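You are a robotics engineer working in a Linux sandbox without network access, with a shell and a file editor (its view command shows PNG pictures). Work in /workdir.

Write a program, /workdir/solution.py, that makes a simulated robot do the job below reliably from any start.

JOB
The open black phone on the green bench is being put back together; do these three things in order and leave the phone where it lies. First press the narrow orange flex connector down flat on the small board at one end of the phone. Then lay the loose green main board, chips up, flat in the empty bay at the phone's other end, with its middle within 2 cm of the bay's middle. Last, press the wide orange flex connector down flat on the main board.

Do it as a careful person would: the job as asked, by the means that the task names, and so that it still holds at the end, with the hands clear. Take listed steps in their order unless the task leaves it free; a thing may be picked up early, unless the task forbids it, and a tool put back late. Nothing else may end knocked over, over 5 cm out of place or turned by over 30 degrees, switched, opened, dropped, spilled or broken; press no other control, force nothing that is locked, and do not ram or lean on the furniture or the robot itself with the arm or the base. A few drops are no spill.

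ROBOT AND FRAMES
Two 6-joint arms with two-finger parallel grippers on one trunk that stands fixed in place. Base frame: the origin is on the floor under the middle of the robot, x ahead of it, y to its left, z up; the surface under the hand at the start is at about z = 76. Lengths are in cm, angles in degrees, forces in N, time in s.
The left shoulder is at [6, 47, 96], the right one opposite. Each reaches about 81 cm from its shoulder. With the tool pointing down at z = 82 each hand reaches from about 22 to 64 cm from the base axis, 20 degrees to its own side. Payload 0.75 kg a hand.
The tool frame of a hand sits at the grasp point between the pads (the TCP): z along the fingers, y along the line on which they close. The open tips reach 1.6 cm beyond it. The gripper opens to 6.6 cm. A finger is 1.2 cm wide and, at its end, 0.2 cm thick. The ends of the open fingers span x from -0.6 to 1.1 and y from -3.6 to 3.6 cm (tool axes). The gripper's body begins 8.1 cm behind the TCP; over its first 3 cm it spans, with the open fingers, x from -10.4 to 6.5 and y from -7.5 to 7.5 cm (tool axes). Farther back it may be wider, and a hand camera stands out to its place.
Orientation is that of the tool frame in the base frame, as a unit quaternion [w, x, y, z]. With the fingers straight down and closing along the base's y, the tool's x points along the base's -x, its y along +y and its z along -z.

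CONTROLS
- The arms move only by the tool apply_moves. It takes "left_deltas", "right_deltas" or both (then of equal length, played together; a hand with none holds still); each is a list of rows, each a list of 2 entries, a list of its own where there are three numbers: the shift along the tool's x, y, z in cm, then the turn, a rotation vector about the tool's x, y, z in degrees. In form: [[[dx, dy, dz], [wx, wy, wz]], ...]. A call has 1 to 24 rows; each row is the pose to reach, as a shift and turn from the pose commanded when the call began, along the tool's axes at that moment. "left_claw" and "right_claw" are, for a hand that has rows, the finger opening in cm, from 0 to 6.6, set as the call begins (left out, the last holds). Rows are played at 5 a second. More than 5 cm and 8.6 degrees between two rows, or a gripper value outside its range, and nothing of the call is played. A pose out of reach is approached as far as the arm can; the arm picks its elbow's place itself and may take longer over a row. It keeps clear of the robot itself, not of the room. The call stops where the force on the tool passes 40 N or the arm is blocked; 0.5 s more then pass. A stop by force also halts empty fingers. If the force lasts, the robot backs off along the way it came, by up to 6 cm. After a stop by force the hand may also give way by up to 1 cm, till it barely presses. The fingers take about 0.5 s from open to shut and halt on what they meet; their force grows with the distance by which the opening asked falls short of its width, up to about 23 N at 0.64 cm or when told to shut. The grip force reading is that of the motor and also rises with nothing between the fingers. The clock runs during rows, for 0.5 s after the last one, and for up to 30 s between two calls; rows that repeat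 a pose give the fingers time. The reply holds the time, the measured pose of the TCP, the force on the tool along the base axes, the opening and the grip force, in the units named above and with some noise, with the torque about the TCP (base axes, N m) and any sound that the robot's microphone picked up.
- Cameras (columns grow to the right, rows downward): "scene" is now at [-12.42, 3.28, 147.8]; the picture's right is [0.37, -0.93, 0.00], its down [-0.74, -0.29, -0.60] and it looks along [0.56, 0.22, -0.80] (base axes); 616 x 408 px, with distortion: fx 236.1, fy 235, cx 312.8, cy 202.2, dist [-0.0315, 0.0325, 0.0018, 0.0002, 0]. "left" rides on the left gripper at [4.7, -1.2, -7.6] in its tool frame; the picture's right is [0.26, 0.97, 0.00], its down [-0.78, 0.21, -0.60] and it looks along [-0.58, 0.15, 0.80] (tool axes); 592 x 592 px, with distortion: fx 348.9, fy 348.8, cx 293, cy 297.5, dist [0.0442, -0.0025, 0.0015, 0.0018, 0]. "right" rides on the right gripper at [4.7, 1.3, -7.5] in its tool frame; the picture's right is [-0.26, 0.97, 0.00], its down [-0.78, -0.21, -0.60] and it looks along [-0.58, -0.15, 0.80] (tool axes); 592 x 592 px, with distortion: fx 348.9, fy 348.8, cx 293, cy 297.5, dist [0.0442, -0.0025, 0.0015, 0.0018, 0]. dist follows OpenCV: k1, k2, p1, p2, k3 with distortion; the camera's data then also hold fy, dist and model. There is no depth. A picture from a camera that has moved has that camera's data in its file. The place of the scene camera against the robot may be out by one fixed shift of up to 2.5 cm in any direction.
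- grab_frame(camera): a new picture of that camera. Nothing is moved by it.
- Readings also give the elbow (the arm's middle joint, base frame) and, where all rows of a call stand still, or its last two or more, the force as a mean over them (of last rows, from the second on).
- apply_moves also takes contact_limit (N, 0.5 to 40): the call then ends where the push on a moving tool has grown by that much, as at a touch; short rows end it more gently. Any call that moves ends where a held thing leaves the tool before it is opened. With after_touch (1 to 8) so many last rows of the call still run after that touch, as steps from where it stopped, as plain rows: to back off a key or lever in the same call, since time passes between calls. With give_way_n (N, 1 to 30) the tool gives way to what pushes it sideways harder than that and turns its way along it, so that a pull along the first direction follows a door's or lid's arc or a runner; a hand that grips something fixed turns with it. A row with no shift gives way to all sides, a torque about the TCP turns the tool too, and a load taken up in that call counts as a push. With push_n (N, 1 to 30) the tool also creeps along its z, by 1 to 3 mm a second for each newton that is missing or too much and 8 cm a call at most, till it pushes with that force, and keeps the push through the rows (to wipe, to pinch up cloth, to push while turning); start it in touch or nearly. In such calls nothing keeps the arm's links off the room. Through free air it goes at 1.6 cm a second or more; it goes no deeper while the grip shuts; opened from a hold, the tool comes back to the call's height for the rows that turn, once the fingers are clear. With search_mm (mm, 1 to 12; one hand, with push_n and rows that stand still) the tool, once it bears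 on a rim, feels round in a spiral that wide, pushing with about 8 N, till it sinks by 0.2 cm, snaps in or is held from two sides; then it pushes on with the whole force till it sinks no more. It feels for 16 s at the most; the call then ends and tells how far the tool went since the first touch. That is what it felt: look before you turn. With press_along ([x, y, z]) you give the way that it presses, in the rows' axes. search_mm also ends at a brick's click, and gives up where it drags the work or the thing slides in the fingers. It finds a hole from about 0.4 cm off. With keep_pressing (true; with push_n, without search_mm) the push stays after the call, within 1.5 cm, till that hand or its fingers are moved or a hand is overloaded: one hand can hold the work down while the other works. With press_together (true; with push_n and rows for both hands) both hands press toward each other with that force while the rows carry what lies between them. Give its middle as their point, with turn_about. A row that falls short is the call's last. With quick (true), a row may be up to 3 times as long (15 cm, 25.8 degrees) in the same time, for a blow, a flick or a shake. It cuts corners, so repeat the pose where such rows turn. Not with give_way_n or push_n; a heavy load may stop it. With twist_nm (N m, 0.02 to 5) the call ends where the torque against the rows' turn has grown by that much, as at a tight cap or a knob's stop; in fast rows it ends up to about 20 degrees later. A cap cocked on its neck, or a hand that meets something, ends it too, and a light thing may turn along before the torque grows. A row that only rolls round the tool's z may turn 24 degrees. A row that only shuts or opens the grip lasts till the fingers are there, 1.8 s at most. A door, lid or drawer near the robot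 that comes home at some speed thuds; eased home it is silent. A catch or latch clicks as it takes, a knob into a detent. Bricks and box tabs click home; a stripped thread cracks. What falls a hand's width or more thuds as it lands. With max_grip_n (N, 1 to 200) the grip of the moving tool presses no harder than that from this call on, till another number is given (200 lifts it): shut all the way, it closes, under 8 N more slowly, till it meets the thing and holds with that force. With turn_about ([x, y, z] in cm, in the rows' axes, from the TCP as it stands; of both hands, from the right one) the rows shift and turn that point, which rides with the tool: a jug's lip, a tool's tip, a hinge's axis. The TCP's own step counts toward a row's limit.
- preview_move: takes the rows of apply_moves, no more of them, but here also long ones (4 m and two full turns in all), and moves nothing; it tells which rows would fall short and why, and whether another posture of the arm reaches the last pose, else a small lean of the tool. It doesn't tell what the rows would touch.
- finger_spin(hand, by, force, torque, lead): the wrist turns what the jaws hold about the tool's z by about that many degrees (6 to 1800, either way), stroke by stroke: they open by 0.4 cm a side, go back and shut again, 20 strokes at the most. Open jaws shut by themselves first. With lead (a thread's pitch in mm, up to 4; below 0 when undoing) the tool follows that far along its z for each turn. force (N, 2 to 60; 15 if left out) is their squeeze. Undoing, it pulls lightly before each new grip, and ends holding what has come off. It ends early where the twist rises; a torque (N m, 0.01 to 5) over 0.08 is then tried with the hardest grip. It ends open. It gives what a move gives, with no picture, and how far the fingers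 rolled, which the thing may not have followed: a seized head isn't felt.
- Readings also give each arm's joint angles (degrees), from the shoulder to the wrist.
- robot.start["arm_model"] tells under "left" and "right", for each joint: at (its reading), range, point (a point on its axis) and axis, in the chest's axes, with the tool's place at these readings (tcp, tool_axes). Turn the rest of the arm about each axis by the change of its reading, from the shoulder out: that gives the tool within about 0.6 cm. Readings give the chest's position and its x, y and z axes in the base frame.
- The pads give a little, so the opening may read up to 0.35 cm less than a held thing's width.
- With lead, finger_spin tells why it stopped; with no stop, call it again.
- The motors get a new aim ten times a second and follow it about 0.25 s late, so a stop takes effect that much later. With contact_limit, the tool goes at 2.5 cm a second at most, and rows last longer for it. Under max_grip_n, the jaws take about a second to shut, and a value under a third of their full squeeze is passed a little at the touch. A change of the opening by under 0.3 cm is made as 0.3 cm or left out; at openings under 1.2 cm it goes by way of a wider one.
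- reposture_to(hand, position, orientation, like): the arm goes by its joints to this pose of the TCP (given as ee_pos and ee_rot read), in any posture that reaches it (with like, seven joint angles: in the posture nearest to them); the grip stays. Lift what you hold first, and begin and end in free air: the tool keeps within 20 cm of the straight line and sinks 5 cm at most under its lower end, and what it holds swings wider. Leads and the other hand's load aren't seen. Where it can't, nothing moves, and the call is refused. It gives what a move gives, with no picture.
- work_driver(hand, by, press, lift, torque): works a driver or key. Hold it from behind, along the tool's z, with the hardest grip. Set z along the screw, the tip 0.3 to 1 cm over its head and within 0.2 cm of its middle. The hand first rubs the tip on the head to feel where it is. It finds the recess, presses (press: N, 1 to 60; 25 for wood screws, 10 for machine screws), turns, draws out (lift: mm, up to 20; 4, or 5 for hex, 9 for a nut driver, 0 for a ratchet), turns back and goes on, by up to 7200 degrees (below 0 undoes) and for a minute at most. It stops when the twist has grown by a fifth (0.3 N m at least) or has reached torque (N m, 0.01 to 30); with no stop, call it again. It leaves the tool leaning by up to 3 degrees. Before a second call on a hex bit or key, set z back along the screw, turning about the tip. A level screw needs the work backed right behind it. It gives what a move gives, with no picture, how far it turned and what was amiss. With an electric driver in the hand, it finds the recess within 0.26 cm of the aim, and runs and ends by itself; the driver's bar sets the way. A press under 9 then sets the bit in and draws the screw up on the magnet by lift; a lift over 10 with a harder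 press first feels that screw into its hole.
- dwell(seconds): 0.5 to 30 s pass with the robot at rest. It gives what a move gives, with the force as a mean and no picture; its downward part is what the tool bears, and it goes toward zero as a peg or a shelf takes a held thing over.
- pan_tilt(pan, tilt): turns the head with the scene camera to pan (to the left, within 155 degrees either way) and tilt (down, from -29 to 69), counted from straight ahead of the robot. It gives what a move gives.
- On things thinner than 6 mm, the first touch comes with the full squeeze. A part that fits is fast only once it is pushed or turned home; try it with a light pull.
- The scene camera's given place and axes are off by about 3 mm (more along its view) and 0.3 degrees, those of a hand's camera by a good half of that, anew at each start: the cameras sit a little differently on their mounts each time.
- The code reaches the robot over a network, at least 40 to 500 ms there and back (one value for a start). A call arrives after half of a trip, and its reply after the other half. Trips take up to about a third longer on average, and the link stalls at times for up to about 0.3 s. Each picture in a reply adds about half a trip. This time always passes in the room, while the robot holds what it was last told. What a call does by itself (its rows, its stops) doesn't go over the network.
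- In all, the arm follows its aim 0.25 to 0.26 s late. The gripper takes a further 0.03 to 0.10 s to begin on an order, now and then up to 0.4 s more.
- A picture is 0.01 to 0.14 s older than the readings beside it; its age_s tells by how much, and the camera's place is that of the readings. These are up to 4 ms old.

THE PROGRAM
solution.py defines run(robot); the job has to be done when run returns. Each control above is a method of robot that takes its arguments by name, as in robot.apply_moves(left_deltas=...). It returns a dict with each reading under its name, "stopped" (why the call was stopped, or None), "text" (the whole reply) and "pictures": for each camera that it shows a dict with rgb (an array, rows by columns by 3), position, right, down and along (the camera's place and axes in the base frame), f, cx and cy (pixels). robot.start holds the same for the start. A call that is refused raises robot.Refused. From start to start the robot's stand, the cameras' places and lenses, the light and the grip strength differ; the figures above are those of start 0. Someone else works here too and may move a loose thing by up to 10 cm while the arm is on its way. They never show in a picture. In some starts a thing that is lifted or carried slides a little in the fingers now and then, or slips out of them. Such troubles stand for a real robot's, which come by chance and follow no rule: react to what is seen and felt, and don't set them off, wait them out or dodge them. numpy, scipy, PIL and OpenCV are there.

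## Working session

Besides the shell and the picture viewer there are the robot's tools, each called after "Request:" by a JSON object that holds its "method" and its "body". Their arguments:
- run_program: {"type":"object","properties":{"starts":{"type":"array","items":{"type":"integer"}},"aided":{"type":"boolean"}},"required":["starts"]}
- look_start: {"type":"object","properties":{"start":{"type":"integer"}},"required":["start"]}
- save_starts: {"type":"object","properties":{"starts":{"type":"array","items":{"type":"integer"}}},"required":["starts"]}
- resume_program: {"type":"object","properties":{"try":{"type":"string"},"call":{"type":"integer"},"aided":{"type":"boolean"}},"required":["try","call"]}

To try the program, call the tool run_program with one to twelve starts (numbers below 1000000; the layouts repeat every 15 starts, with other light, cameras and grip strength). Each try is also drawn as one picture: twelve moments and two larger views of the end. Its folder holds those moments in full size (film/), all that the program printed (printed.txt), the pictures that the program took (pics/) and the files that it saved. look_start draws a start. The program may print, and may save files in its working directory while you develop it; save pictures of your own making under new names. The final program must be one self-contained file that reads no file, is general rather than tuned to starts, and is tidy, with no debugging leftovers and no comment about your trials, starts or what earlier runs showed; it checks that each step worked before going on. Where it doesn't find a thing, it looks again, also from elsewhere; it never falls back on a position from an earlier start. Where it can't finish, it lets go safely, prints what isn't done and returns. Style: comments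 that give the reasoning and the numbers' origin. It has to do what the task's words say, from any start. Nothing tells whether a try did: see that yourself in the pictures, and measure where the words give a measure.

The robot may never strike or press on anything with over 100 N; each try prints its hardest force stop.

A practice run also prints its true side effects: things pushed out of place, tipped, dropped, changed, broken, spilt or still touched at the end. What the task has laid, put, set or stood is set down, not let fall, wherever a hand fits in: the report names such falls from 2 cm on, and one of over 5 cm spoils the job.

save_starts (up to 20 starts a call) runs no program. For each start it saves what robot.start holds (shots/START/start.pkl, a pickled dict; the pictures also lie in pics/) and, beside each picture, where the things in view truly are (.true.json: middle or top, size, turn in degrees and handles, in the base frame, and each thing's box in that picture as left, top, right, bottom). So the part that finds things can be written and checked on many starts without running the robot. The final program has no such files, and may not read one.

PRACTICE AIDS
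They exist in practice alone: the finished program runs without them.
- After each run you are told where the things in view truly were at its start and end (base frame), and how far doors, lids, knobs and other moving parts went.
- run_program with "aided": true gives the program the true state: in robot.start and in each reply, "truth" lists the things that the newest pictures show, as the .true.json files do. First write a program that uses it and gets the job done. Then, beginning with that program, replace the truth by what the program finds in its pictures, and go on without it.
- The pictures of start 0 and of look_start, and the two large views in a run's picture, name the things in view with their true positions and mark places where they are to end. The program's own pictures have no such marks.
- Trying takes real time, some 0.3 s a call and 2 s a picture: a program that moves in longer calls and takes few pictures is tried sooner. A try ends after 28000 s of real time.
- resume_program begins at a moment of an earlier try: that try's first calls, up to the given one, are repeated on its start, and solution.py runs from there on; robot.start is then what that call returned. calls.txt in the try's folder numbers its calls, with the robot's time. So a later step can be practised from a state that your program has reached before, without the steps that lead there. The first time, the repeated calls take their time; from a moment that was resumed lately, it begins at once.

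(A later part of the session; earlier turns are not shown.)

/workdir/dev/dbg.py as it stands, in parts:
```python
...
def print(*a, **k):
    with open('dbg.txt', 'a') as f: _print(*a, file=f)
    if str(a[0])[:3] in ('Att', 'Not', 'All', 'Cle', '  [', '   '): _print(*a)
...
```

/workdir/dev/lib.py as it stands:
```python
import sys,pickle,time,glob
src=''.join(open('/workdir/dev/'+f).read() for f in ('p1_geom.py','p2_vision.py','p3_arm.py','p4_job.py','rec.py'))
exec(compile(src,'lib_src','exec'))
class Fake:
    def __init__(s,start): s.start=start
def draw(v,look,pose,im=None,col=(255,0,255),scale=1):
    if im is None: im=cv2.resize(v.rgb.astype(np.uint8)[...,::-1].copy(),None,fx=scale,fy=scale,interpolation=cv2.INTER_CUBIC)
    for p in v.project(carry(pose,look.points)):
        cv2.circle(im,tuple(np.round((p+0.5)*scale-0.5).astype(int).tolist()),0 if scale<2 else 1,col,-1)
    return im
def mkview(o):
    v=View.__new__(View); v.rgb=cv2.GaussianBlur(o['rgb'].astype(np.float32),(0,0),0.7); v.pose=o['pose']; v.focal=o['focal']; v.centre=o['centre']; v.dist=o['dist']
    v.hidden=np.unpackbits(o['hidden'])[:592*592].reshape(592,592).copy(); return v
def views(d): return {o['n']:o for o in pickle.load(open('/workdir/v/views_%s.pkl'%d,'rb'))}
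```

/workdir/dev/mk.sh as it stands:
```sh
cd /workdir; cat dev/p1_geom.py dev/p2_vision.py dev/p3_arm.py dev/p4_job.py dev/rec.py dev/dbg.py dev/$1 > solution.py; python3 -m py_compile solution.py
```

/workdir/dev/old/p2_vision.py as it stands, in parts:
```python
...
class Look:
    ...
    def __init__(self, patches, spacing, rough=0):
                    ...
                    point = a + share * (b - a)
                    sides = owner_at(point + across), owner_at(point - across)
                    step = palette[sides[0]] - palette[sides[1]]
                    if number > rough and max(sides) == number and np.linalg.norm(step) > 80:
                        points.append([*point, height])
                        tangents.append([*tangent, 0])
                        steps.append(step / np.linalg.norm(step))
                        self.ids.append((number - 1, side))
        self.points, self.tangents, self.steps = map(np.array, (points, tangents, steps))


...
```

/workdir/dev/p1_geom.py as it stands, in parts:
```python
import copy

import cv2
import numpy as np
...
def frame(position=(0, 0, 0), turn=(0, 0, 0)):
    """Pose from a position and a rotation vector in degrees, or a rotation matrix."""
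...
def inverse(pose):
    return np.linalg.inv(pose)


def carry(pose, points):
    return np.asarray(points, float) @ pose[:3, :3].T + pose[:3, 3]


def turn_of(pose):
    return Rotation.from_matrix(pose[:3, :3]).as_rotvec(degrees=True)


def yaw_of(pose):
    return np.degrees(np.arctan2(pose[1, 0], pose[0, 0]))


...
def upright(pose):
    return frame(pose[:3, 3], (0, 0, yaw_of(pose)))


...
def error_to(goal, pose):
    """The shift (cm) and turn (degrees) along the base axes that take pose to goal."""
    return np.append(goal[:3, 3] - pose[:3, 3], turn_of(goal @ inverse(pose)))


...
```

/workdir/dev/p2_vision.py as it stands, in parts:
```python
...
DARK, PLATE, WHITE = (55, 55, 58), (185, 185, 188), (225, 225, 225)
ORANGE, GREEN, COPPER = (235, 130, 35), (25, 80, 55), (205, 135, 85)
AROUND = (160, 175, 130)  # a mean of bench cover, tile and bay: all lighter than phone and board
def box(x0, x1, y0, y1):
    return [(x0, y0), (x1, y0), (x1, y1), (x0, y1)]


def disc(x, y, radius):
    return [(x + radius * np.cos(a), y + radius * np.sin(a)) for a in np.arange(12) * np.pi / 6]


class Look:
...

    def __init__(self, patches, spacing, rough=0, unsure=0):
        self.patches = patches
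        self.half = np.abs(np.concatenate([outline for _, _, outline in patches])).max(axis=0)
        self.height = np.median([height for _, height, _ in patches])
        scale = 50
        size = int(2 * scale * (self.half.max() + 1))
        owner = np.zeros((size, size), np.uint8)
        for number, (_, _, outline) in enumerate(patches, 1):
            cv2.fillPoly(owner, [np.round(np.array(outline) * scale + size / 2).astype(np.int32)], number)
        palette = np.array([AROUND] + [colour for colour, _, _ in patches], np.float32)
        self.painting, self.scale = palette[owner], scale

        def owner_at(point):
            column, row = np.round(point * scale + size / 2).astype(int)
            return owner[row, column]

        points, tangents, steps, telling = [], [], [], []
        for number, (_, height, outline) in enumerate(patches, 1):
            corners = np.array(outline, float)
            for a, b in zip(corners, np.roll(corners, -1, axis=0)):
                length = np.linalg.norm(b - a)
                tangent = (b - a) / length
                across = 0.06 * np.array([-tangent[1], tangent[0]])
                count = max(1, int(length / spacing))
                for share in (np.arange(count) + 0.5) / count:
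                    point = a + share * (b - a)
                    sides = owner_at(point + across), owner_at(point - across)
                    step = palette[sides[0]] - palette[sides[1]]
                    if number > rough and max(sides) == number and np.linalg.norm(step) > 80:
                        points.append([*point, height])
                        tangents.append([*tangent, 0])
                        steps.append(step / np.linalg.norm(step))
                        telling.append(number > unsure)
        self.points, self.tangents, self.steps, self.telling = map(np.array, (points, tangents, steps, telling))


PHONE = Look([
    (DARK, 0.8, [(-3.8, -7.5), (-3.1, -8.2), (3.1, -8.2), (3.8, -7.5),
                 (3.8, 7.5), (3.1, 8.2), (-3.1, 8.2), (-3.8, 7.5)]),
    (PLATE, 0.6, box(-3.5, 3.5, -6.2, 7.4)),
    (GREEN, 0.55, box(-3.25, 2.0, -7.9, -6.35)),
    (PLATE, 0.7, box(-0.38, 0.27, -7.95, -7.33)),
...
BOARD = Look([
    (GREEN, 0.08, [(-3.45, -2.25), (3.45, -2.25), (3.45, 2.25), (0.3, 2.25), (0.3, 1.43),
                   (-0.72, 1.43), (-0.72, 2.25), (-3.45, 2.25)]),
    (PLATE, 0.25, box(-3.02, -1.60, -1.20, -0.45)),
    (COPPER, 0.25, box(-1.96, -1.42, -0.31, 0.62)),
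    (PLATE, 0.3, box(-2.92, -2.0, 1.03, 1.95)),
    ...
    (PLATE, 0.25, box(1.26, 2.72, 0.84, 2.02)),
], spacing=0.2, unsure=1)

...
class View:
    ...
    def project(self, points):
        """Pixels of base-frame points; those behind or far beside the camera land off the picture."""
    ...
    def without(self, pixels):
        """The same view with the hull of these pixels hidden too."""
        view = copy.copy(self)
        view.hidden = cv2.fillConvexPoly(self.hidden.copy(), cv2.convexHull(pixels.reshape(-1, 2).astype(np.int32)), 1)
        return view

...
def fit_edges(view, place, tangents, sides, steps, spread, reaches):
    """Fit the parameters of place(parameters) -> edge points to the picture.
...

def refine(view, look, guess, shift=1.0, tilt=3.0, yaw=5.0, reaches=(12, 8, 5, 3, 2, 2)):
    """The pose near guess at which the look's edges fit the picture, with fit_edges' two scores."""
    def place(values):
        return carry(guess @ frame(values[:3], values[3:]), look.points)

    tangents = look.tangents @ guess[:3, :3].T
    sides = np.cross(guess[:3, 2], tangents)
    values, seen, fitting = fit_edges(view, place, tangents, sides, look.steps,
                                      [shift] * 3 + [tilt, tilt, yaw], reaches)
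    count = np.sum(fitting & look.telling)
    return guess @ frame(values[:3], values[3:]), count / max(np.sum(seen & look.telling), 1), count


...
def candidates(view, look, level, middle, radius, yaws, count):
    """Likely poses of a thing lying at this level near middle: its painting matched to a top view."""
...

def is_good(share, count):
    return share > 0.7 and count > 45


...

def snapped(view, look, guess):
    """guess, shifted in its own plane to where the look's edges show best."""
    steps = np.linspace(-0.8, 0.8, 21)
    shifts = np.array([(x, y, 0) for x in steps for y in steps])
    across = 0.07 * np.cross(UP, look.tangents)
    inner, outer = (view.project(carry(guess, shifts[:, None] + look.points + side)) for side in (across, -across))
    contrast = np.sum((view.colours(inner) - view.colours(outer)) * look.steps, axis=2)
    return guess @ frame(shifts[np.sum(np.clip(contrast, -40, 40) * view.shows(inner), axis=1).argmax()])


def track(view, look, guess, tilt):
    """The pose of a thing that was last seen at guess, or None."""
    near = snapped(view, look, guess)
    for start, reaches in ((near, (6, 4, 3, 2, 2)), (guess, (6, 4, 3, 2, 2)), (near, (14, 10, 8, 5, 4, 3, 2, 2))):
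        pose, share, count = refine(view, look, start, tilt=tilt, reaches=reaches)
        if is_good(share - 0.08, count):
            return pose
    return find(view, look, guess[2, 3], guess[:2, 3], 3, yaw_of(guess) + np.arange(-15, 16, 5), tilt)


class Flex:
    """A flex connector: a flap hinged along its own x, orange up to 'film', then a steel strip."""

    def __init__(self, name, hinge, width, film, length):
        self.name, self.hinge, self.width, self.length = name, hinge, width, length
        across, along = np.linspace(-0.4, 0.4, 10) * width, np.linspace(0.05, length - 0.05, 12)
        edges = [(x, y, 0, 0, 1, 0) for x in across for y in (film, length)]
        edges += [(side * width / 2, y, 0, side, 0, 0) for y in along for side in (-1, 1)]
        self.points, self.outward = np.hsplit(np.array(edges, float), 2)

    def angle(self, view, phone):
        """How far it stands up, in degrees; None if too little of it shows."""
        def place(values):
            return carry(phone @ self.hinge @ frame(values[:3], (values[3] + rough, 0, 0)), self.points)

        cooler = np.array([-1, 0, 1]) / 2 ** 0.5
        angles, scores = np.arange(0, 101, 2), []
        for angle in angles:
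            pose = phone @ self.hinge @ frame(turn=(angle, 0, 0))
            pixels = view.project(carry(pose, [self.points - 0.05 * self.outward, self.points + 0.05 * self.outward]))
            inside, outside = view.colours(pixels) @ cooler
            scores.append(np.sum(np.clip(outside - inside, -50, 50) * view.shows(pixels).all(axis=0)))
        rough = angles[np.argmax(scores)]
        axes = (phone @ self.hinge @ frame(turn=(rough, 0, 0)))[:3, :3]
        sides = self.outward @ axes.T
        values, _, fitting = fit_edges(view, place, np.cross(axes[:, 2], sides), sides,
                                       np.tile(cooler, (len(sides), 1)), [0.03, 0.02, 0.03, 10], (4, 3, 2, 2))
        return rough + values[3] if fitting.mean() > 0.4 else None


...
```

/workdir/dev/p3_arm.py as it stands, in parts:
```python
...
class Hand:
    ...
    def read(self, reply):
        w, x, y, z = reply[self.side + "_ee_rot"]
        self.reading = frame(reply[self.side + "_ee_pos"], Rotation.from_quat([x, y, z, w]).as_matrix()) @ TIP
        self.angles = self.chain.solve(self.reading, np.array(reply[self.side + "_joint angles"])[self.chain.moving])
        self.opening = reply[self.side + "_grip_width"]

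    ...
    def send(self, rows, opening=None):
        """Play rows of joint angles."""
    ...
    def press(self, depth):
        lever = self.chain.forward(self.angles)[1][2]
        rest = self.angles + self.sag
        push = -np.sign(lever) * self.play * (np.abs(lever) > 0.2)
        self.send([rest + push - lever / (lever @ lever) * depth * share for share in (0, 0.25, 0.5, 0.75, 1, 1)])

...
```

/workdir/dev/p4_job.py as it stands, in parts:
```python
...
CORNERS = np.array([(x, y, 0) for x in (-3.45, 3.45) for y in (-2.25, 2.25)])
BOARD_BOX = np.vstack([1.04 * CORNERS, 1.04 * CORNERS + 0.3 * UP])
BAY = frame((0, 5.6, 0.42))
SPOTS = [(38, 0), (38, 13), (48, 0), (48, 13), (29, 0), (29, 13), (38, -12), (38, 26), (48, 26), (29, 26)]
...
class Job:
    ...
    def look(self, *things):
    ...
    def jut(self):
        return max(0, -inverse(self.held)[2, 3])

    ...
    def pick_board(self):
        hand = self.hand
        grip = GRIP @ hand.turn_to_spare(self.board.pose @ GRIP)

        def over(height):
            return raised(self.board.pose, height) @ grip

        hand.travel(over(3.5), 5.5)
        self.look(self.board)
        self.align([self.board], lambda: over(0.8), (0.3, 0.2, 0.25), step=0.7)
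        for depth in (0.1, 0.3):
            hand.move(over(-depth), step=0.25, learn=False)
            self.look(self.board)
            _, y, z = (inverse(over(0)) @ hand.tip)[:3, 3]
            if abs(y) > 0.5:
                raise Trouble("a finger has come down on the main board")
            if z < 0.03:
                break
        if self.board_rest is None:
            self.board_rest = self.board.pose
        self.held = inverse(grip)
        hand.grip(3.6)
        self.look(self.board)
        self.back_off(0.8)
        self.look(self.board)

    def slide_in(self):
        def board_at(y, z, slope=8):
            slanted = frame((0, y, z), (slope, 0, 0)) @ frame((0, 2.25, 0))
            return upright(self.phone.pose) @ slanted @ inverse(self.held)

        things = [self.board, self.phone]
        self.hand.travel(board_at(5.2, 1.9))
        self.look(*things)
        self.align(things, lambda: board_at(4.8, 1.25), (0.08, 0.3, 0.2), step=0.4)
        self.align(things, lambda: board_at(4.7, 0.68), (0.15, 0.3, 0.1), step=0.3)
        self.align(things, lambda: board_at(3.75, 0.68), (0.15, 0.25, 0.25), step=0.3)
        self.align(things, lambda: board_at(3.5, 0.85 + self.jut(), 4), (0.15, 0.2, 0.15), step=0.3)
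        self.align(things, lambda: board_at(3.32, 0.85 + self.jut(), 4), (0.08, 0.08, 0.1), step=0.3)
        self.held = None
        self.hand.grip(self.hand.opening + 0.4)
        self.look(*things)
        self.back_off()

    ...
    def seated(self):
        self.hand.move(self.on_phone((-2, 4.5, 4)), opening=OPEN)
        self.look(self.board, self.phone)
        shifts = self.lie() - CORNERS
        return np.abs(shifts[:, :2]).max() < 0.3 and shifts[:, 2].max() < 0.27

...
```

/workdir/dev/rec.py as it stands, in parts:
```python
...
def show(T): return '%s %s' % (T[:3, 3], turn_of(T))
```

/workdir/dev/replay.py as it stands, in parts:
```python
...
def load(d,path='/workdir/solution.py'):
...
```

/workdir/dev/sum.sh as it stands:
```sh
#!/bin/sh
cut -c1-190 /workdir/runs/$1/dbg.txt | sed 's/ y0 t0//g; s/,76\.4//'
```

View /workdir/v/m.png

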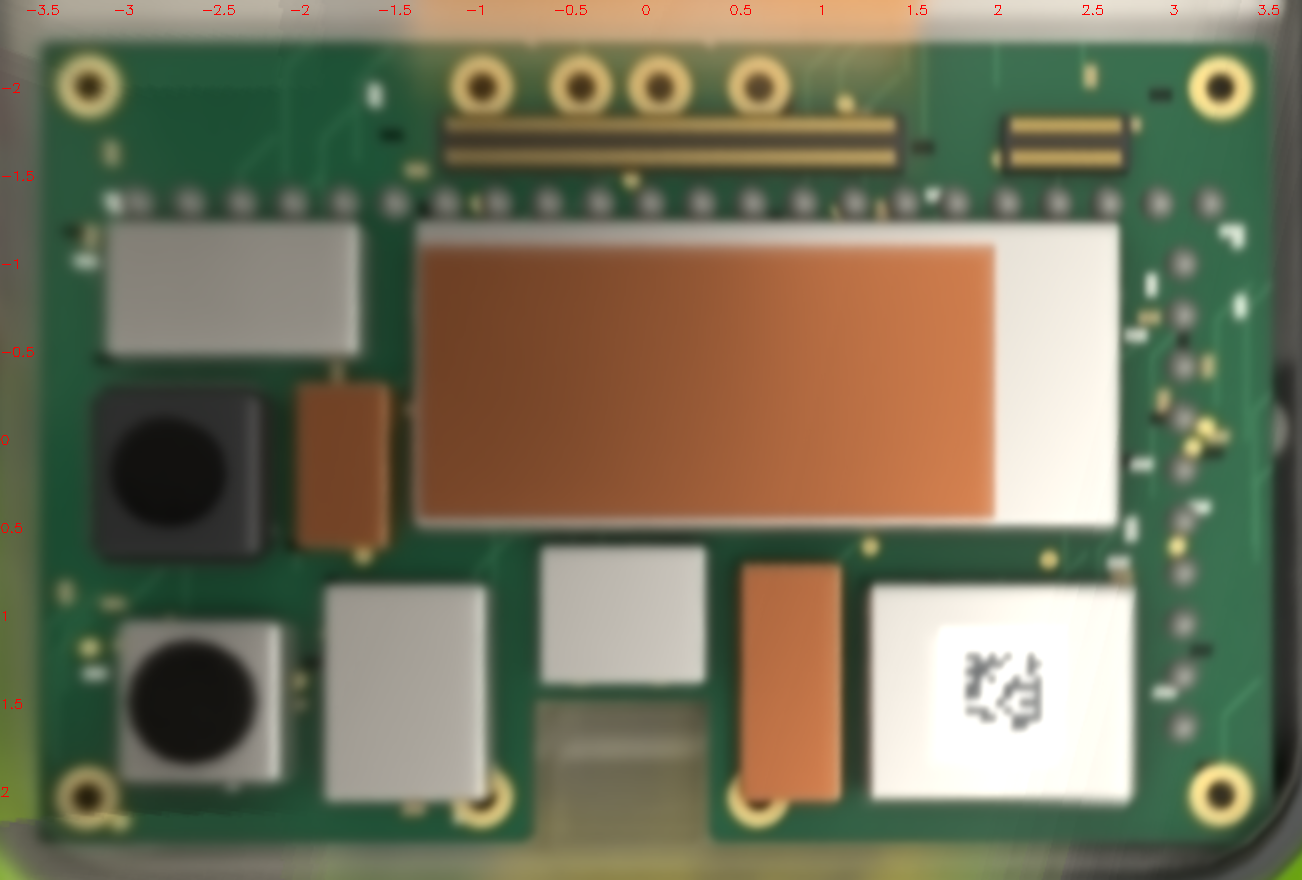

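```bash
cd /workdir; python3 - <<'E'
p='dev/p2_vision.py'; s=open(p).read()
s=s.replace("ORANGE, GREEN, COPPER = (235, 130, 35), (25, 80, 55), (205, 135, 85)","ORANGE, GREEN, COPPER, GOLD = (235, 130, 35), (25, 80, 55), (205, 135, 85), (220, 190, 120)")
s=s.replace("""    (PLATE, 0.25, box(-3.02, -1.60, -1.20, -0.45)),""","""    *[(GOLD, 0.08, disc(x, y, 0.185)) for x in (-3.19, 3.24) for y in (-2.01, 2.02)],
    (PLATE, 0.25, box(-3.02, -1.60, -1.20, -0.45)),""")
s=s.replace("], spacing=0.2, unsure=1)","], spacing=0.2, rough=1)")
s=s.replace("def __init__(self, patches, spacing, rough=0, unsure=0):","def __init__(self, patches, spacing, rough):")
s=s.replace("points, tangents, steps, telling = [], [], [], []","points, tangents, steps = [], [], []")
s=s.replace("                        telling.append(number > unsure)\n","")
s=s.replace("self.points, self.tangents, self.steps, self.telling = map(np.array, (points, tangents, steps, telling))","self.points, self.tangents, self.steps = map(np.array, (points, tangents, steps))")
s=s.replace("        self.patches = patches\n","")
a=s.index('def refine('); b=s.index('HUES =')
s=s[:a]+'''def refine(view, look, guess, tilt, reaches):
    """The pose near guess at which the look's edges fit the picture, and the share of them that do."""
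    def place(values):
        return carry(guess @ frame(values[:3], values[3:]), look.points)

    tangents = look.tangents @ guess[:3, :3].T
    sides = np.cross(guess[:3, 2], tangents)
    values, seen, fitting = fit_edges(view, place, tangents, sides, look.steps, [1, 1, 1, tilt, tilt, 5], reaches)
    return guess @ frame(values[:3], values[3:]), fitting.sum() / max(seen.sum(), 65)


'''+s[b:]
a=s.index('def is_good('); b=s.index('def snapped(')
s=s[:a]+s[b:]
a=s.index('def track('); b=s.index('class Flex:')
s=s[:a]+'''def best_fit(view, look, guesses, tilt):
    """The best pose that one of the guesses leads to, or None if none fits well."""
    best, best_share = None, 0.7
    for guess in guesses:
        near = snapped(view, look, guess)
        for start, reaches in ((near, (6, 4, 3, 2, 2)), (near, (12, 10, 8, 6, 4, 3, 2, 2)),
                               (guess, (10, 8, 6, 5, 4, 3, 2, 2))):
            pose, share = refine(view, look, start, tilt, reaches)
            if share > 0.86:
                return pose
            if share > best_share:
                best, best_share = pose, share
    return best


def find(view, look, level, middle, radius, tilt=3.0):
    """The pose of a thing lying about level near middle, or None."""
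    return best_fit(view, look, candidates(view, look, level, middle, radius, np.arange(0, 360, 7.5), 8), tilt)


def track(view, look, guess, tilt):
    """The pose of a thing that was last seen at guess, or None."""
    nearby = candidates(view, look, guess[2, 3], guess[:2, 3], 3, yaw_of(guess) + np.arange(-15, 16, 5), 4)
    return best_fit(view, look, itertools.chain([guess], nearby), tilt)


'''+s[b:]
open(p,'w').write(s)
p='dev/p1_geom.py'; s=open(p).read(); s=s.replace("import copy\n","import copy\nimport itertools\n"); open(p,'w').write(s)
E
cat > dev/t19.py <<'E'
# regression: board fit from perturbed guesses against the best known pose and the truth's tilt
import sys; sys.path.append('/workdir/dev')
from lib import *
import lib
rng=np.random.default_rng(1); data=pickle.load(open('v/bposes.pkl','rb')); cache={}; sh=[]; bad=0; tot=0; tl=[]; t0=time.time(); nf=0
for d,n,p in data:
    if d not in cache: cache={d:views(d)}
    o=cache[d][n]; v=mkview(o); p,s=refine(v,BOARD,p,4,(4,3,2,2)); sh.append(s); t=o['truth']['main board']
    tl.append((t['tilt'],*turn_of(p@inverse(upright(p)))[:2],o['opening'],o['held'],o['tip'][2,3]))
    for k in range(2):
        g=frame(rng.normal(0,(0.25,0.25,0.15)))@p@frame(turn=rng.normal(0,(4,2,1)))
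        q=track(v,BOARD,g,4); tot+=1
        e=None if q is None else np.abs(error_to(q,p))
        if e is None or e[:3].max()>0.06 or e[3:].max()>1.2: bad+=1; print(d,n,'track',round(s,2),e)
    if n%3==0:
        q=find(v,BOARD,76.7,p[:2,3]+(2,-3),11,8); e=None if q is None else np.abs(error_to(q,p))
        if e is None or e[:3].max()>0.06 or e[3:].max()>1.2: nf+=1; print(d,n,'find',round(s,2),t['tilt'],o['opening'],e)
print('share',np.percentile(sh,[0,5,25,50,100]),'bad',bad,tot,'find bad',nf,time.time()-t0)
tl=np.array(tl)
for t in np.unique(tl[:,0]): m=tl[:,0]==t; print(t,m.sum(),tl[m,1:3].mean(0),tl[m,1:3].std(0))
E
python3 dev/t19.py
```

```text
020_start5 33 find 0.91 0 4.37 None
020_start5 72 track 0.95 [0.   0.01 0.04 2.05 0.47 0.26]
020_start5 72 find 0.95 0 0.0 None
020_start8 33 find 0.89 0 4.37 None
020_start8 93 track 0.95 [0.01 0.01 0.05 1.61 0.14 0.2 ]
020_start8 99 find 0.94 3 6.6 None
020_start9 102 find 0.91 0 0.0 None
020_start9 108 find 0.93 3 6.55 None
020_start10 84 find 0.91 3 6.57 None
020_start11 91 track 0.93 [0.01 0.01 0.07 2.38 0.03 0.3 ]
020_start11 96 track 0.95 [0.01 0.01 0.06 2.13 0.01 0.31]
020_start11 96 find 0.95 0 0.0 None
020_start11 102 find 0.94 3 6.6 None
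017_start4 87 track 0.94 [0.   0.01 0.04 1.94 0.09 0.2 ]
share [0.83 0.87 0.9  0.92 0.98] bad 5 332 find bad 9 72.3745629787445
0.0 82 [-0.12  0.15] [0.25 0.3 ]
1.0 4 [-0.47  0.11] [0.29 0.67]
2.0 2 [ 2.5 -0.2] [0.15 0.05]
3.0 10 [2.8  0.09] [0.12 0.15]
4.0 11 [ 4.13 -0.42] [0.23 0.45]
5.0 19 [4.69 0.2 ] [0.22 0.36]
8.0 6 [ 8.18 -0.5 ] [0.16 0.86]
9.0 32 [ 8.78 -0.05] [0.19 0.56]
```

```bash
cd /workdir; sh dev/sum.sh 020_start9 | cut -c1-170 | sed -n '9,48p'; echo; sh dev/sum.sh 020_start10 | cut -c1-170 | sed -n '1,22p'
```

```text
21 45s look tip [1. -6.8 0.68] | b 32.0,14.0,77.4 n0 p 33.0,-2.0 w24
24 50s look tip [3.03 -6.66 4.01] | b 32.0,14.0,77.4 n1 p 33.0,-2.0 w24
24 50s ANGLE narr 8.5 | b 32.0,14.0,77.4 n1 p 33.0,-2.0 w24
24 50s == let_go | b 32.0,14.0,77.4 n1 p 33.0,-2.0 w24
27 60s seek phone [32.8 -2.43 76.15] [-0. -0. -3.43] skew [1.59 -2.06 -0.01] | b 32.0,14.0,77.4 n1 p 33.0,-2.0 w24
29 65s seek main board [31.7 13.62 77.43] [0.7 -0.01 -4.34] skew [1.59 -2.06 -0.01] | b 32.0,14.0,77.4 n1 p 33.0,-2.0 w24
29 65s == pick_board | b 32.0,14.0,77.4 n1 p 33.0,-2.0 w24
31 68s look tipB [-2.58 0.49 3.68] | b 32.0,14.0,77.4 n1 p 33.0,-2.0 w24
33 71s look miss [0.06 -0.19 0.02 0.2 0.26 0.15] | b 32.0,14.0,77.4 n1 p 33.0,-2.0 w24
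35 74s look tipB [-2.65 0.34 0.05] | b 32.1,13.9,77.4 n1 p 33.0,-2.0 w24
37 76s look tipB [-2.64 0.3 0.01] | b 32.3,13.6,77.4 n1 p 33.0,-2.0 w24
39 78s look held 4.41 [0.41 -0.03 -0.02] [0.66 0.14 1.5 ] | b 32.6,13.8,77.4 y-1 t0 n1 p 33.0,-2.0 w24
  [40] STOPPED stopped in row 6 (left hand): the held thing left the tool; the commanded pose is now the measured one
Attempt 1 to lay the main board in its bay failed: the left arm was stopped: stopped in row 6 (left hand): the held thing left the tool; the commanded pose is now the mea
40 80s == let_go | b 32.5,13.7,77.4 n1 p 33.0,-2.0 w24
44 90s seek phone [32.86 -2.45 76.1 ] [-0. 0. -3.33] skew [1.46 -2.05 -0.02] | b 32.5,13.7,77.4 n1 p 33.0,-2.0 w24
46 95s seek main board [32.37 13.31 77.39] [0.86 0.01 -4.37] skew [1.46 -2.05 -0.02] | b 32.5,13.7,77.4 n1 p 33.0,-2.0 w24
46 95s == pick_board | b 32.5,13.7,77.4 n1 p 33.0,-2.0 w24
48 98s look tipB [-2.37 0.01 3.96] | b 32.5,13.7,77.4 n1 p 33.0,-2.0 w24
50 101s look miss [0.06 0.1 0.11 -0.36 -0.15 -0.2 ] | b 32.5,13.7,77.4 n1 p 33.0,-2.0 w24
52 103s look tipB [-2.62 -0.1 0.01] | b 32.5,13.7,77.4 n1 p 33.0,-2.0 w24
54 105s look held 4.41 [0.2 -0.03 -0.04] [-0.08 0.35 -0.22] | b 32.6,13.6,77.4 n1 p 33.0,-2.0 w24
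56 107s look held 4.41 [0.2 -0.03 -0.04] [-0.11 0.41 -0.22] | b 32.6,13.6,78.2 n1 p 33.0,-2.0 w24
56 107s == slide_in | b 32.6,13.6,78.2 n1 p 33.0,-2.0 w24
58 111s look tip [-2.21 7.68 2.13] edge [0.52 5.45 1.86] [7.91 -0.27 0.76] | b 33.5,5.7,78.3 y1 t8 n1 p 33.0,-2.0 w24
60 113s look miss [-0.02 -0.05 0.06 -0.01 0.09 -0.12] edge [0.01 4.86 1.21] [8.15 -0.25 0.13] | b 33.1,5.1,77.7 y0 t9 n1 p 33.0,-2.0 w24
62 116s look miss [-0.08 -0. 0.01 0.49 1.72 -0.32] edge [0.09 4.72 0.78] [7.74 -1.87 0.44] | b 33.1,4.9,77.2 y1 t8 n1 p 33.0,-2.1 w24
64 118s look miss [0.12 0.03 0.08 -0.28 0.16 0.33] edge [-0.13 3.69 0.6 ] [8.42 -0.35 -0.3 ] | b 33.0,3.9,77.1 y0 t9 n1 p 33.0,-2.1 w24
66 120s look miss [0.12 -0.11 0.29 -0.47 -0.24 -0.41] edge [-0.11 3.62 0.56] [4.56 0.08 0.41] | b 33.0,3.8,76.9 y0 t5 n1 p 33.0,-2.1 w24
77 129s look miss [0.05 0.09 0.09 0.12 0.6 -0.36] edge [-0.03 3.43 0.81] [3.85 -0.53 0.38] | b 33.1,3.6,77.2 y0 t4 n2 p 33.1,-2.1 w43
83 134s look miss [-0.06 0.04 0.01 0.11 0.96 -0.18] edge [0.07 3.29 0.9 ] [3.85 -0.91 0.21] | b 33.2,3.4,77.3 y0 t4 n2 p 33.1,-2.1 w60
85 136s look tip [-2.66 5.57 0.99] edge [-0.08 3.3 0.46] [-0.45 0.13 0.66] | b 33.1,3.5,76.7 n2 p 33.1,-2.1 y-1 t0 w60
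88 140s look tip [-2.27 4.39 3.91] edge [-0.08 3.31 0.46] [-0.79 -0.44 0.63] | b 33.1,3.5,76.7 n2 p 33.1,-2.1 y-1 t0 w60
88 140s SEATED True z [0.02 -0.04 0.07 0.01] | b 33.1,3.5,76.7 n2 p 33.1,-2.1 y-1 t0 w60
88 140s == let_go | b 33.1,3.5,76.7 n2 p 33.1,-2.1 y-1 t0 w60
88 140s == press_flex | b 33.1,3.5,76.7 n2 p 33.1,-2.1 y-1 t0 w60
90 143s look miss [0.29 0.09 -0.33 0.12 0.18 0.3 ] | b 33.1,3.5,76.7 n2 p 33.1,-2.1 y-1 t0 w60
92 145s look miss [-0.05 -0.02 0.09 0. -0.04 -0.16] | b 33.1,3.5,76.7 n2 p 33.1,-2.1 y-1 t0 w60
94 148s look miss [-0.07 0.29 0.28 -0.11 -0.03 -0.26] | b 33.1,3.7,76.7 n2 p 33.1,-2.0 y-1 t0 w38
102 154s look miss [-0.05 0.07 -0.05 -0.93 -0.35 0.06] | b 33.1,3.7,76.7 n2 p 33.1,-1.9 y-1 t0 w22

0 0s == let_go | b 42.0,14.0,77.4 n22 p 43.0,-2.0 w24
5 18s seek phone [42.83 -1.8 76.09] [0. -0. -2.49] skew [1.67 -0.76 -0. ] | b 42.0,14.0,77.4 n22 p 43.0,-2.0 w24
5 18s == press_flex | b 42.0,14.0,77.4 n22 p 43.0,-2.0 w24
7 20s look miss [0.29 0.03 0.03 0.05 -0.11 -0. ] | b 42.0,14.0,77.4 n22 p 43.0,-2.0 w24
9 22s look miss [-0.03 0.12 -0.08 0.17 -0. -0.04] | b 42.0,14.0,77.4 n22 p 43.0,-2.0 w24
11 25s look miss [0.15 0.07 0.13 0.28 -0.12 -0.02] | b 42.0,14.0,77.4 n22 p 43.0,-2.0 w24
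  [13] heard: thud
14 29s look tip [0.87 -6.7 0.67] | b 42.0,14.0,77.4 n0 p 43.0,-2.0 w24
17 34s look tip [2.94 -6.64 4.11] | b 42.0,14.0,77.4 n1 p 43.0,-2.0 w24
17 34s ANGLE narr 10.9 | b 42.0,14.0,77.4 n1 p 43.0,-2.0 w24
17 34s == let_go | b 42.0,14.0,77.4 n1 p 43.0,-2.0 w24
21 46s seek phone [42.64 -2.37 75.9 ] [0. -0. 0.77] skew [0.12 -2.33 -0.01] | b 42.0,14.0,77.4 n1 p 43.0,-2.0 w24
23 50s seek main board [41.6 13.71 77.3 ] [0.8 0.34 0.19] skew [0.12 -2.33 -0.01] | b 42.0,14.0,77.4 n1 p 43.0,-2.0 w24
23 50s == pick_board | b 42.0,14.0,77.4 n1 p 43.0,-2.0 w24
25 53s look tipB [-2.56 0.1 3.56] | b 42.0,14.0,77.4 n1 p 43.0,-2.0 w24
27 55s look miss [0.03 0. 0.05 0.12 0.22 -0.06] | b 42.0,14.0,77.4 n1 p 43.0,-2.0 w24
29 57s look tipB [-2.47 -0.02 0.05] | b 42.0,14.0,77.4 n1 p 43.0,-2.0 w24
31 59s look tipB [-2.44 -0.04 0.05] | b 42.0,14.0,77.4 n1 p 43.0,-2.0 w24
33 61s look held 4.37 [0.02 -0.03 -0. ] [0.14 0.69 -0.08] | b 42.1,13.9,77.4 n1 p 43.0,-2.0 w24
35 63s look held 4.37 [0.02 -0.03 -0.01] [0.14 0.71 -0.1 ] | b 42.1,13.9,78.4 n1 p 43.0,-2.0 w24
35 63s == slide_in | b 42.1,13.9,78.4 n1 p 43.0,-2.0 w24
37 67s look tip [-2.63 7.64 2.12] edge [-0.1 5.39 1.8 ] [8.09 0.04 0.15] | b 42.9,5.6,78.2 y0 t9 n1 p 43.0,-2.0 w24
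```

```bash
cd /workdir; for r in 020_start5 020_start8 020_start9 020_start10 020_start11; do echo $r; sh dev/sum.sh $r | grep -B6 -m1 SEATED | cut -c1-165 | sed 's/look miss \[[^]]*\]//'; done
```

```text
020_start5
51 103s  edge [0.06 3.47 0.52] [3.97 0.48 0.16] | b 38.1,3.7,76.9 y0 t4 n1 p 38.0,-2.1 w24
53 106s  edge [-0.02 3.59 0.63] [4.16 0.07 -0.04] | b 38.0,3.8,77.0 y0 t5 n1 p 38.0,-2.1 w24
57 110s  edge [0.08 3.52 0.82] [4.16 -0.19 0.13] | b 38.2,3.7,77.2 y0 t5 n2 p 38.0,-2.1 w40
61 115s  edge [0.04 3.31 0.87] [3.76 -0.76 0.02] | b 38.2,3.5,77.2 y0 t4 n2 p 38.0,-2.1 w59
63 117s look tip [-2.6 5.75 1.03] edge [-0.11 3.3 0.44] [-0.06 -0.13 0.1 ] | b 38.0,3.5,76.7 n2 p 38.0,-2.1 w59
66 123s look tip [-2.09 4.41 4.09] edge [-0.11 3.31 0.48] [-1.2 -0.23 0.15] | b 38.0,3.5,76.7 n2 p 38.0,-2.1 w59
66 123s SEATED True z [0.05 -0.05 0.07 -0.02] | b 38.0,3.5,76.7 n2 p 38.0,-2.1 w59
020_start8
48 81s  edge [-0.01 3.56 0.65] [3.92 -0.31 0.09] | b 38.1,3.8,76.9 y0 t4 n1 p 38.1,-2.0 w24
54 86s  edge [0.03 3.47 0.79] [3.81 -0.43 0.06] | b 38.2,3.7,77.1 y0 t4 n2 p 38.1,-2.0 w36
67 96s  edge [-0.08 3.52 0.87] [3.93 -0.22 0.12] | b 38.1,3.6,77.2 y0 t4 n2 p 38.1,-2.2 w58
77 105s  edge [0.06 3.34 0.93] [3.89 -0.56 0.02] | b 38.3,3.4,77.2 y0 t4 n2 p 38.1,-2.2 w67
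79 106s look tip [-2.54 5.61 1.07] edge [-0.09 3.31 0.51] [-0.28 -0.22 0.31] | b 38.1,3.4,76.7 n2 p 38.1,-2.2 w67
82 111s look tip [-1.84 4.51 3.82] edge [-0.1 3.3 0.48] [-1.04 -0.29 0.38] | b 38.1,3.4,76.7 n2 p 38.1,-2.2 w67
82 111s SEATED True z [0.04 -0.04 0.07 -0.01] | b 38.1,3.4,76.7 n2 p 38.1,-2.2 w67
020_start9
64 118s  edge [-0.13 3.69 0.6 ] [8.42 -0.35 -0.3 ] | b 33.0,3.9,77.1 y0 t9 n1 p 33.0,-2.1 w24
66 120s  edge [-0.11 3.62 0.56] [4.56 0.08 0.41] | b 33.0,3.8,76.9 y0 t5 n1 p 33.0,-2.1 w24
77 129s  edge [-0.03 3.43 0.81] [3.85 -0.53 0.38] | b 33.1,3.6,77.2 y0 t4 n2 p 33.1,-2.1 w43
83 134s  edge [0.07 3.29 0.9 ] [3.85 -0.91 0.21] | b 33.2,3.4,77.3 y0 t4 n2 p 33.1,-2.1 w60
85 136s look tip [-2.66 5.57 0.99] edge [-0.08 3.3 0.46] [-0.45 0.13 0.66] | b 33.1,3.5,76.7 n2 p 33.1,-2.1 y-1 t0 w60
88 140s look tip [-2.27 4.39 3.91] edge [-0.08 3.31 0.46] [-0.79 -0.44 0.63] | b 33.1,3.5,76.7 n2 p 33.1,-2.1 y-1 t0 w60
88 140s SEATED True z [0.02 -0.04 0.07 0.01] | b 33.1,3.5,76.7 n2 p 33.1,-2.1 y-1 t0 w60
020_start10
52 80s  edge [-0.05 3.77 0.6 ] [8.41 -0.35 -0.03] | b 42.9,4.0,77.1 y0 t9 n2 p 42.9,-2.0 w24
54 82s  edge [-0. 3.59 0.56] [4.4 0.11 0.16] | b 43.0,3.9,76.9 y0 t5 n2 p 42.9,-2.0 w24
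58 84s  edge [0.01 3.52 0.88] [4.32 0.19 0.41] | b 43.1,3.8,77.2 y0 t5 n2 p 43.0,-2.0 w44
67 91s  edge [0.02 3.33 0.95] [3.17 -0.25 0.12] | b 43.2,3.5,77.3 y0 t5 n2 p 43.0,-2.1 w61
69 93s look tip [-2.52 5.59 1.08] edge [-0.11 3.3 0.51] [-1.68 0.29 0.4 ] | b 43.1,3.5,76.7 n2 p 43.1,-2.1 w61
72 97s look tip [-1.96 4.55 3.81] edge [-0.1 3.31 0.48] [-1.25 -0.28 0.34] | b 43.1,3.5,76.7 n2 p 43.1,-2.1 w61
72 97s SEATED True z [0.04 -0.06 0.07 -0.03] | b 43.1,3.5,76.7 n2 p 43.1,-2.1 w61
020_start11
65 113s  edge [0.05 3.65 0.49] [4.28 -0.09 0.1 ] | b 38.2,3.9,76.8 y0 t5 n1 p 38.1,-2.0 w24
67 116s  edge [-0.07 3.58 0.66] [4.2 -0.01 0.07] | b 38.1,3.8,77.0 y0 t5 n1 p 38.1,-2.0 w24
71 120s  edge [-0.01 3.48 0.9 ] [4.06 -0.35 0.41] | b 38.2,3.7,77.3 y0 t5 n2 p 38.1,-2.1 y-1 t0 w50
77 126s  edge [0.02 3.37 0.91] [3.87 -0.31 0.21] | b 38.3,3.6,77.3 y0 t5 n2 p 38.1,-2.1 y-1 t0 w60
79 129s look tip [-2.46 5.57 1.01] edge [-0.11 3.28 0.43] [-0.23 -0.65 0.37] | b 38.2,3.5,76.7 n2 p 38.1,-2.1 y-1 t0 w60
82 134s look tip [-1.96 4.47 4.01] edge [-0.1 3.29 0.47] [-1.17 -0.73 0.47] | b 38.2,3.5,76.7 n2 p 38.1,-2.1 y-1 t0 w60
82 134s SEATED True z [0.01 -0.08 0.09 0. ] | b 38.2,3.5,76.7 n2 p 38.1,-2.1 y-1 t0 w60
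```

```bash
cd /workdir; cat > dev/t20.py <<'E'
import sys; sys.path.append('/workdir/dev')
from lib import *
data=pickle.load(open('v/bposes.pkl','rb')); cache={}; rows=[]; picks=[]
for d,n,p in data:
    if d not in cache: cache={d:views(d)}
    o=cache[d][n]; t=o['truth']['main board']; v=mkview(o); b,s=refine(v,BOARD,p,4,(4,3,2,2))
    if t['centre'][2]<76.8 and o['opening']>6:
        ph=track(v.without(v.project(carry(b,BOARD_BOX))),PHONE,upright(b)@frame((0.1,-5.55,-0.46)),0.5)
        if ph is not None: print(d,n,t['tilt'],round(o['tip'][2,3],1),show(inverse(ph)@b),carry(inverse(ph)@b,CORNERS)[:,2])
    if 5<o['opening']<6 and o['tip'][2,3]<b[2,3]+0.3: picks.append((d,n,(inverse(b)@o['tip'])[2,3].round(2)))
print([(d[4:],n,float(z)) for d,n,z in picks])
print(o['truth'].get('ceramic soldering tile'),o['truth']['main board'])
E
python3 dev/t20.py
```

```text
020_start7 170 0 79.9 [-0.12  5.54  0.41] [ 0.01  0.25 -0.12] [0.42 0.43 0.39 0.39]
020_start7 176 0 79.7 [-0.12  5.54  0.4 ] [-0.11  0.06 -0.09] [0.41 0.4  0.4  0.4 ]
020_start7 182 0 79.7 [-0.12  5.54  0.41] [-0.02  0.13 -0.1 ] [0.42 0.42 0.4  0.4 ]
020_start7 188 0 79.8 [-0.12  5.54  0.41] [-0.01  0.12 -0.11] [0.42 0.42 0.4  0.4 ]
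020_start7 194 0 80.3 [-0.12  5.54  0.39] [-0.01  0.18 -0.1 ] [0.4  0.4  0.38 0.38]
020_start7 207 0 79.9 [-0.12  5.53  0.4 ] [-0.19  0.09 -0.1 ] [0.41 0.39 0.4  0.38]
020_start5 66 0 80.4 [-0.12  5.56  0.42] [0.08 0.06 0.11] [0.42 0.42 0.41 0.42]
020_start5 81 2 80.5 [-0.15  5.58  0.46] [ 2.38 -0.22  0.06] [0.35 0.54 0.38 0.57]
020_start5 83 2 80.3 [-0.12  5.56  0.42] [2.28 0.04 0.13] [0.33 0.51 0.33 0.51]
020_start8 82 0 79.8 [-0.12  5.55  0.42] [-0.08  0.06  0.34] [0.43 0.42 0.42 0.42]
020_start8 99 3 80.3 [-0.16  5.58  0.42] [ 2.72 -0.1   0.33] [0.31 0.52 0.32 0.54]
020_start8 101 3 79.8 [-0.12  5.57  0.42] [2.9 0.1 0.3] [0.31 0.54 0.3  0.53]
020_start9 88 0 80.1 [-0.11  5.57  0.42] [-0.11  0.19  0.61] [0.44 0.43 0.41 0.4 ]
020_start9 108 3 80.1 [-0.15  5.59  0.44] [ 2.63 -0.1   0.58] [0.33 0.53 0.34 0.55]
020_start9 110 3 80.6 [-0.11  5.57  0.42] [2.83 0.17 0.56] [0.32 0.54 0.3  0.52]
020_start10 72 0 79.8 [-0.12  5.56  0.41] [-0.07  0.15  0.3 ] [0.42 0.42 0.4  0.4 ]
020_start10 84 3 79.9 [-0.16  5.57  0.4 ] [2.55 0.14 0.28] [0.3  0.5  0.29 0.49]
020_start10 86 3 79.9 [-0.12  5.57  0.41] [2.87 0.16 0.23] [0.31 0.54 0.29 0.52]
020_start11 82 0 79.8 [-0.12  5.54  0.4 ] [-0.26 -0.03  0.44] [0.41 0.39 0.41 0.39]
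020_start11 102 3 79.9 [-0.17  5.56  0.41] [2.66 0.01 0.36] [0.31 0.51 0.31 0.52]
020_start11 104 3 79.6 [-0.12  5.55  0.41] [2.77 0.02 0.39] [0.3  0.52 0.3  0.51]
017_start4 81 0 79.9 [-0.09  5.54  0.38] [-0.21  0.19 -0.01] [0.4  0.38 0.38 0.36]
017_start4 104 3 79.8 [-0.12  5.55  0.4 ] [2.64 0.05 0.02] [0.3  0.51 0.29 0.5 ]
017_start4 106 3 79.7 [-0.08  5.55  0.4 ] [ 2.76  0.11 -0.  ] [0.29 0.51 0.28 0.5 ]
[('start7', 43, 0.08), ('start7', 45, 0.06), ('start5', 29, 0.03), ('start8', 29, 0.03), ('start9', 35, 0.06), ('start9', 37, 0.02), ('start9', 52, 0.02), ('start10', 29, 0.06), ('start10', 31, 0.06), ('start11', 28, 0.05), ('start4', 48, 0.06), ('start4', 50, 0.07)]
{'name': 'ceramic soldering tile', 'centre': [42.0, 14.0, 76.6], 'size': [10.0, 7.6, 1.2], 'yaw': -90.0, 'tilt': 0, 'foot_top_z': [76.0, 77.2]} {'name': 'main board', 'centre': [43.1, 3.7, 76.7], 'size': [4.5, 6.9, 0.3], 'yaw': -90.0, 'tilt': 3, 'foot_top_z': [76.4, 76.9]}
```

```bash
cd /workdir; python3 - <<'E'
p='dev/p4_job.py'; s=open(p).read()
s=s.replace("BAY = frame((0, 5.6, 0.42))","BAY = frame((-0.12, 5.55, 0.41))")
s=s.replace("slanted = frame((0, y, z), (slope, 0, 0))","slanted = frame((BAY[0, 3], y, z), (slope, 0, 0))")
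s=s.replace("board_at(4.8, 1.25), (0.08, 0.3, 0.2), step=0.4)","board_at(4.8, 1.25), (0.15, 0.3, 0.2), step=0.4)")
s=s.replace("board_at(4.7, 0.68), (0.15, 0.3, 0.1), step=0.3)","board_at(4.7, 0.64), (0.15, 0.3, 0.12), step=0.3)")
s=s.replace("board_at(3.75, 0.68), (0.15, 0.25, 0.25), step=0.3)","board_at(3.75, 0.64), (0.15, 0.25, 0.25), step=0.3)")
s=s.replace("board_at(3.5, 0.85 + self.jut(), 4), (0.15, 0.2, 0.15), step=0.3)","board_at(3.5, 0.85 + self.jut(), 4), (0.15, 0.2, 0.17), step=0.3)")
s=s.replace("board_at(3.32, 0.85 + self.jut(), 4), (0.08, 0.08, 0.1), step=0.3)","board_at(3.32, 0.85 + self.jut(), 4), (0.14, 0.1, 0.15), step=0.3)")
s=s.replace("            if z < 0.03:","            if z < 0.1:")
s=s.replace("return np.abs(shifts[:, :2]).max() < 0.3 and shifts[:, 2].max() < 0.27","return np.abs(shifts[:, :2]).max() < 0.25 and shifts[:, 2].max() < 0.23")
open(p,'w').write(s)
p='dev/p3_arm.py'; s=open(p).read()
old="        self.send([rest + push - lever / (lever @ lever) * depth * share for share in (0, 0.25, 0.5, 0.75, 1, 1)])"
new="        push -= lever / (lever @ lever) * depth\n        self.send([rest + share * push for share in (*np.linspace(0.2, 1, 10), 1)])"
assert old in s
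s=s.replace(old,new); open(p,'w').write(s)
E
sh dev/mk.sh f1.py; python3 dev/t15.py runs/020_start7 runs/020_start10 2>&1 | tail -20
```

```text
109 board [0.01 0.   0.05 4.09 0.66 0.08]
109 board [0.01 0.   0.05 4.06 0.66 0.07]
109 board [0.01 0.   0.05 4.07 0.65 0.07]
109 board [0.01 0.   0.05 4.09 0.67 0.07]
163 orig none
170 orig none
176 orig none
182 orig none
188 orig none
194 board [0.03 0.02 0.37 9.49 1.92 0.03]
194 board [0.03 0.02 0.37 9.51 1.9  0.03]
194 board [0.03 0.02 0.37 9.5  1.9  0.03]
194 board [0.03 0.02 0.37 9.49 1.91 0.03]
207 orig none
runs/020_start7 bad old/new [1, 12] of 204 time 0.02991269967135261
69 board [0.   0.   0.02 1.54 0.14 0.08]
69 board [0.   0.   0.02 1.56 0.11 0.09]
69 board [0.   0.   0.02 1.56 0.14 0.09]
69 board [0.   0.   0.02 1.56 0.15 0.08]
runs/020_start10 bad old/new [2, 4] of 160 time 0.02858128249645233
```

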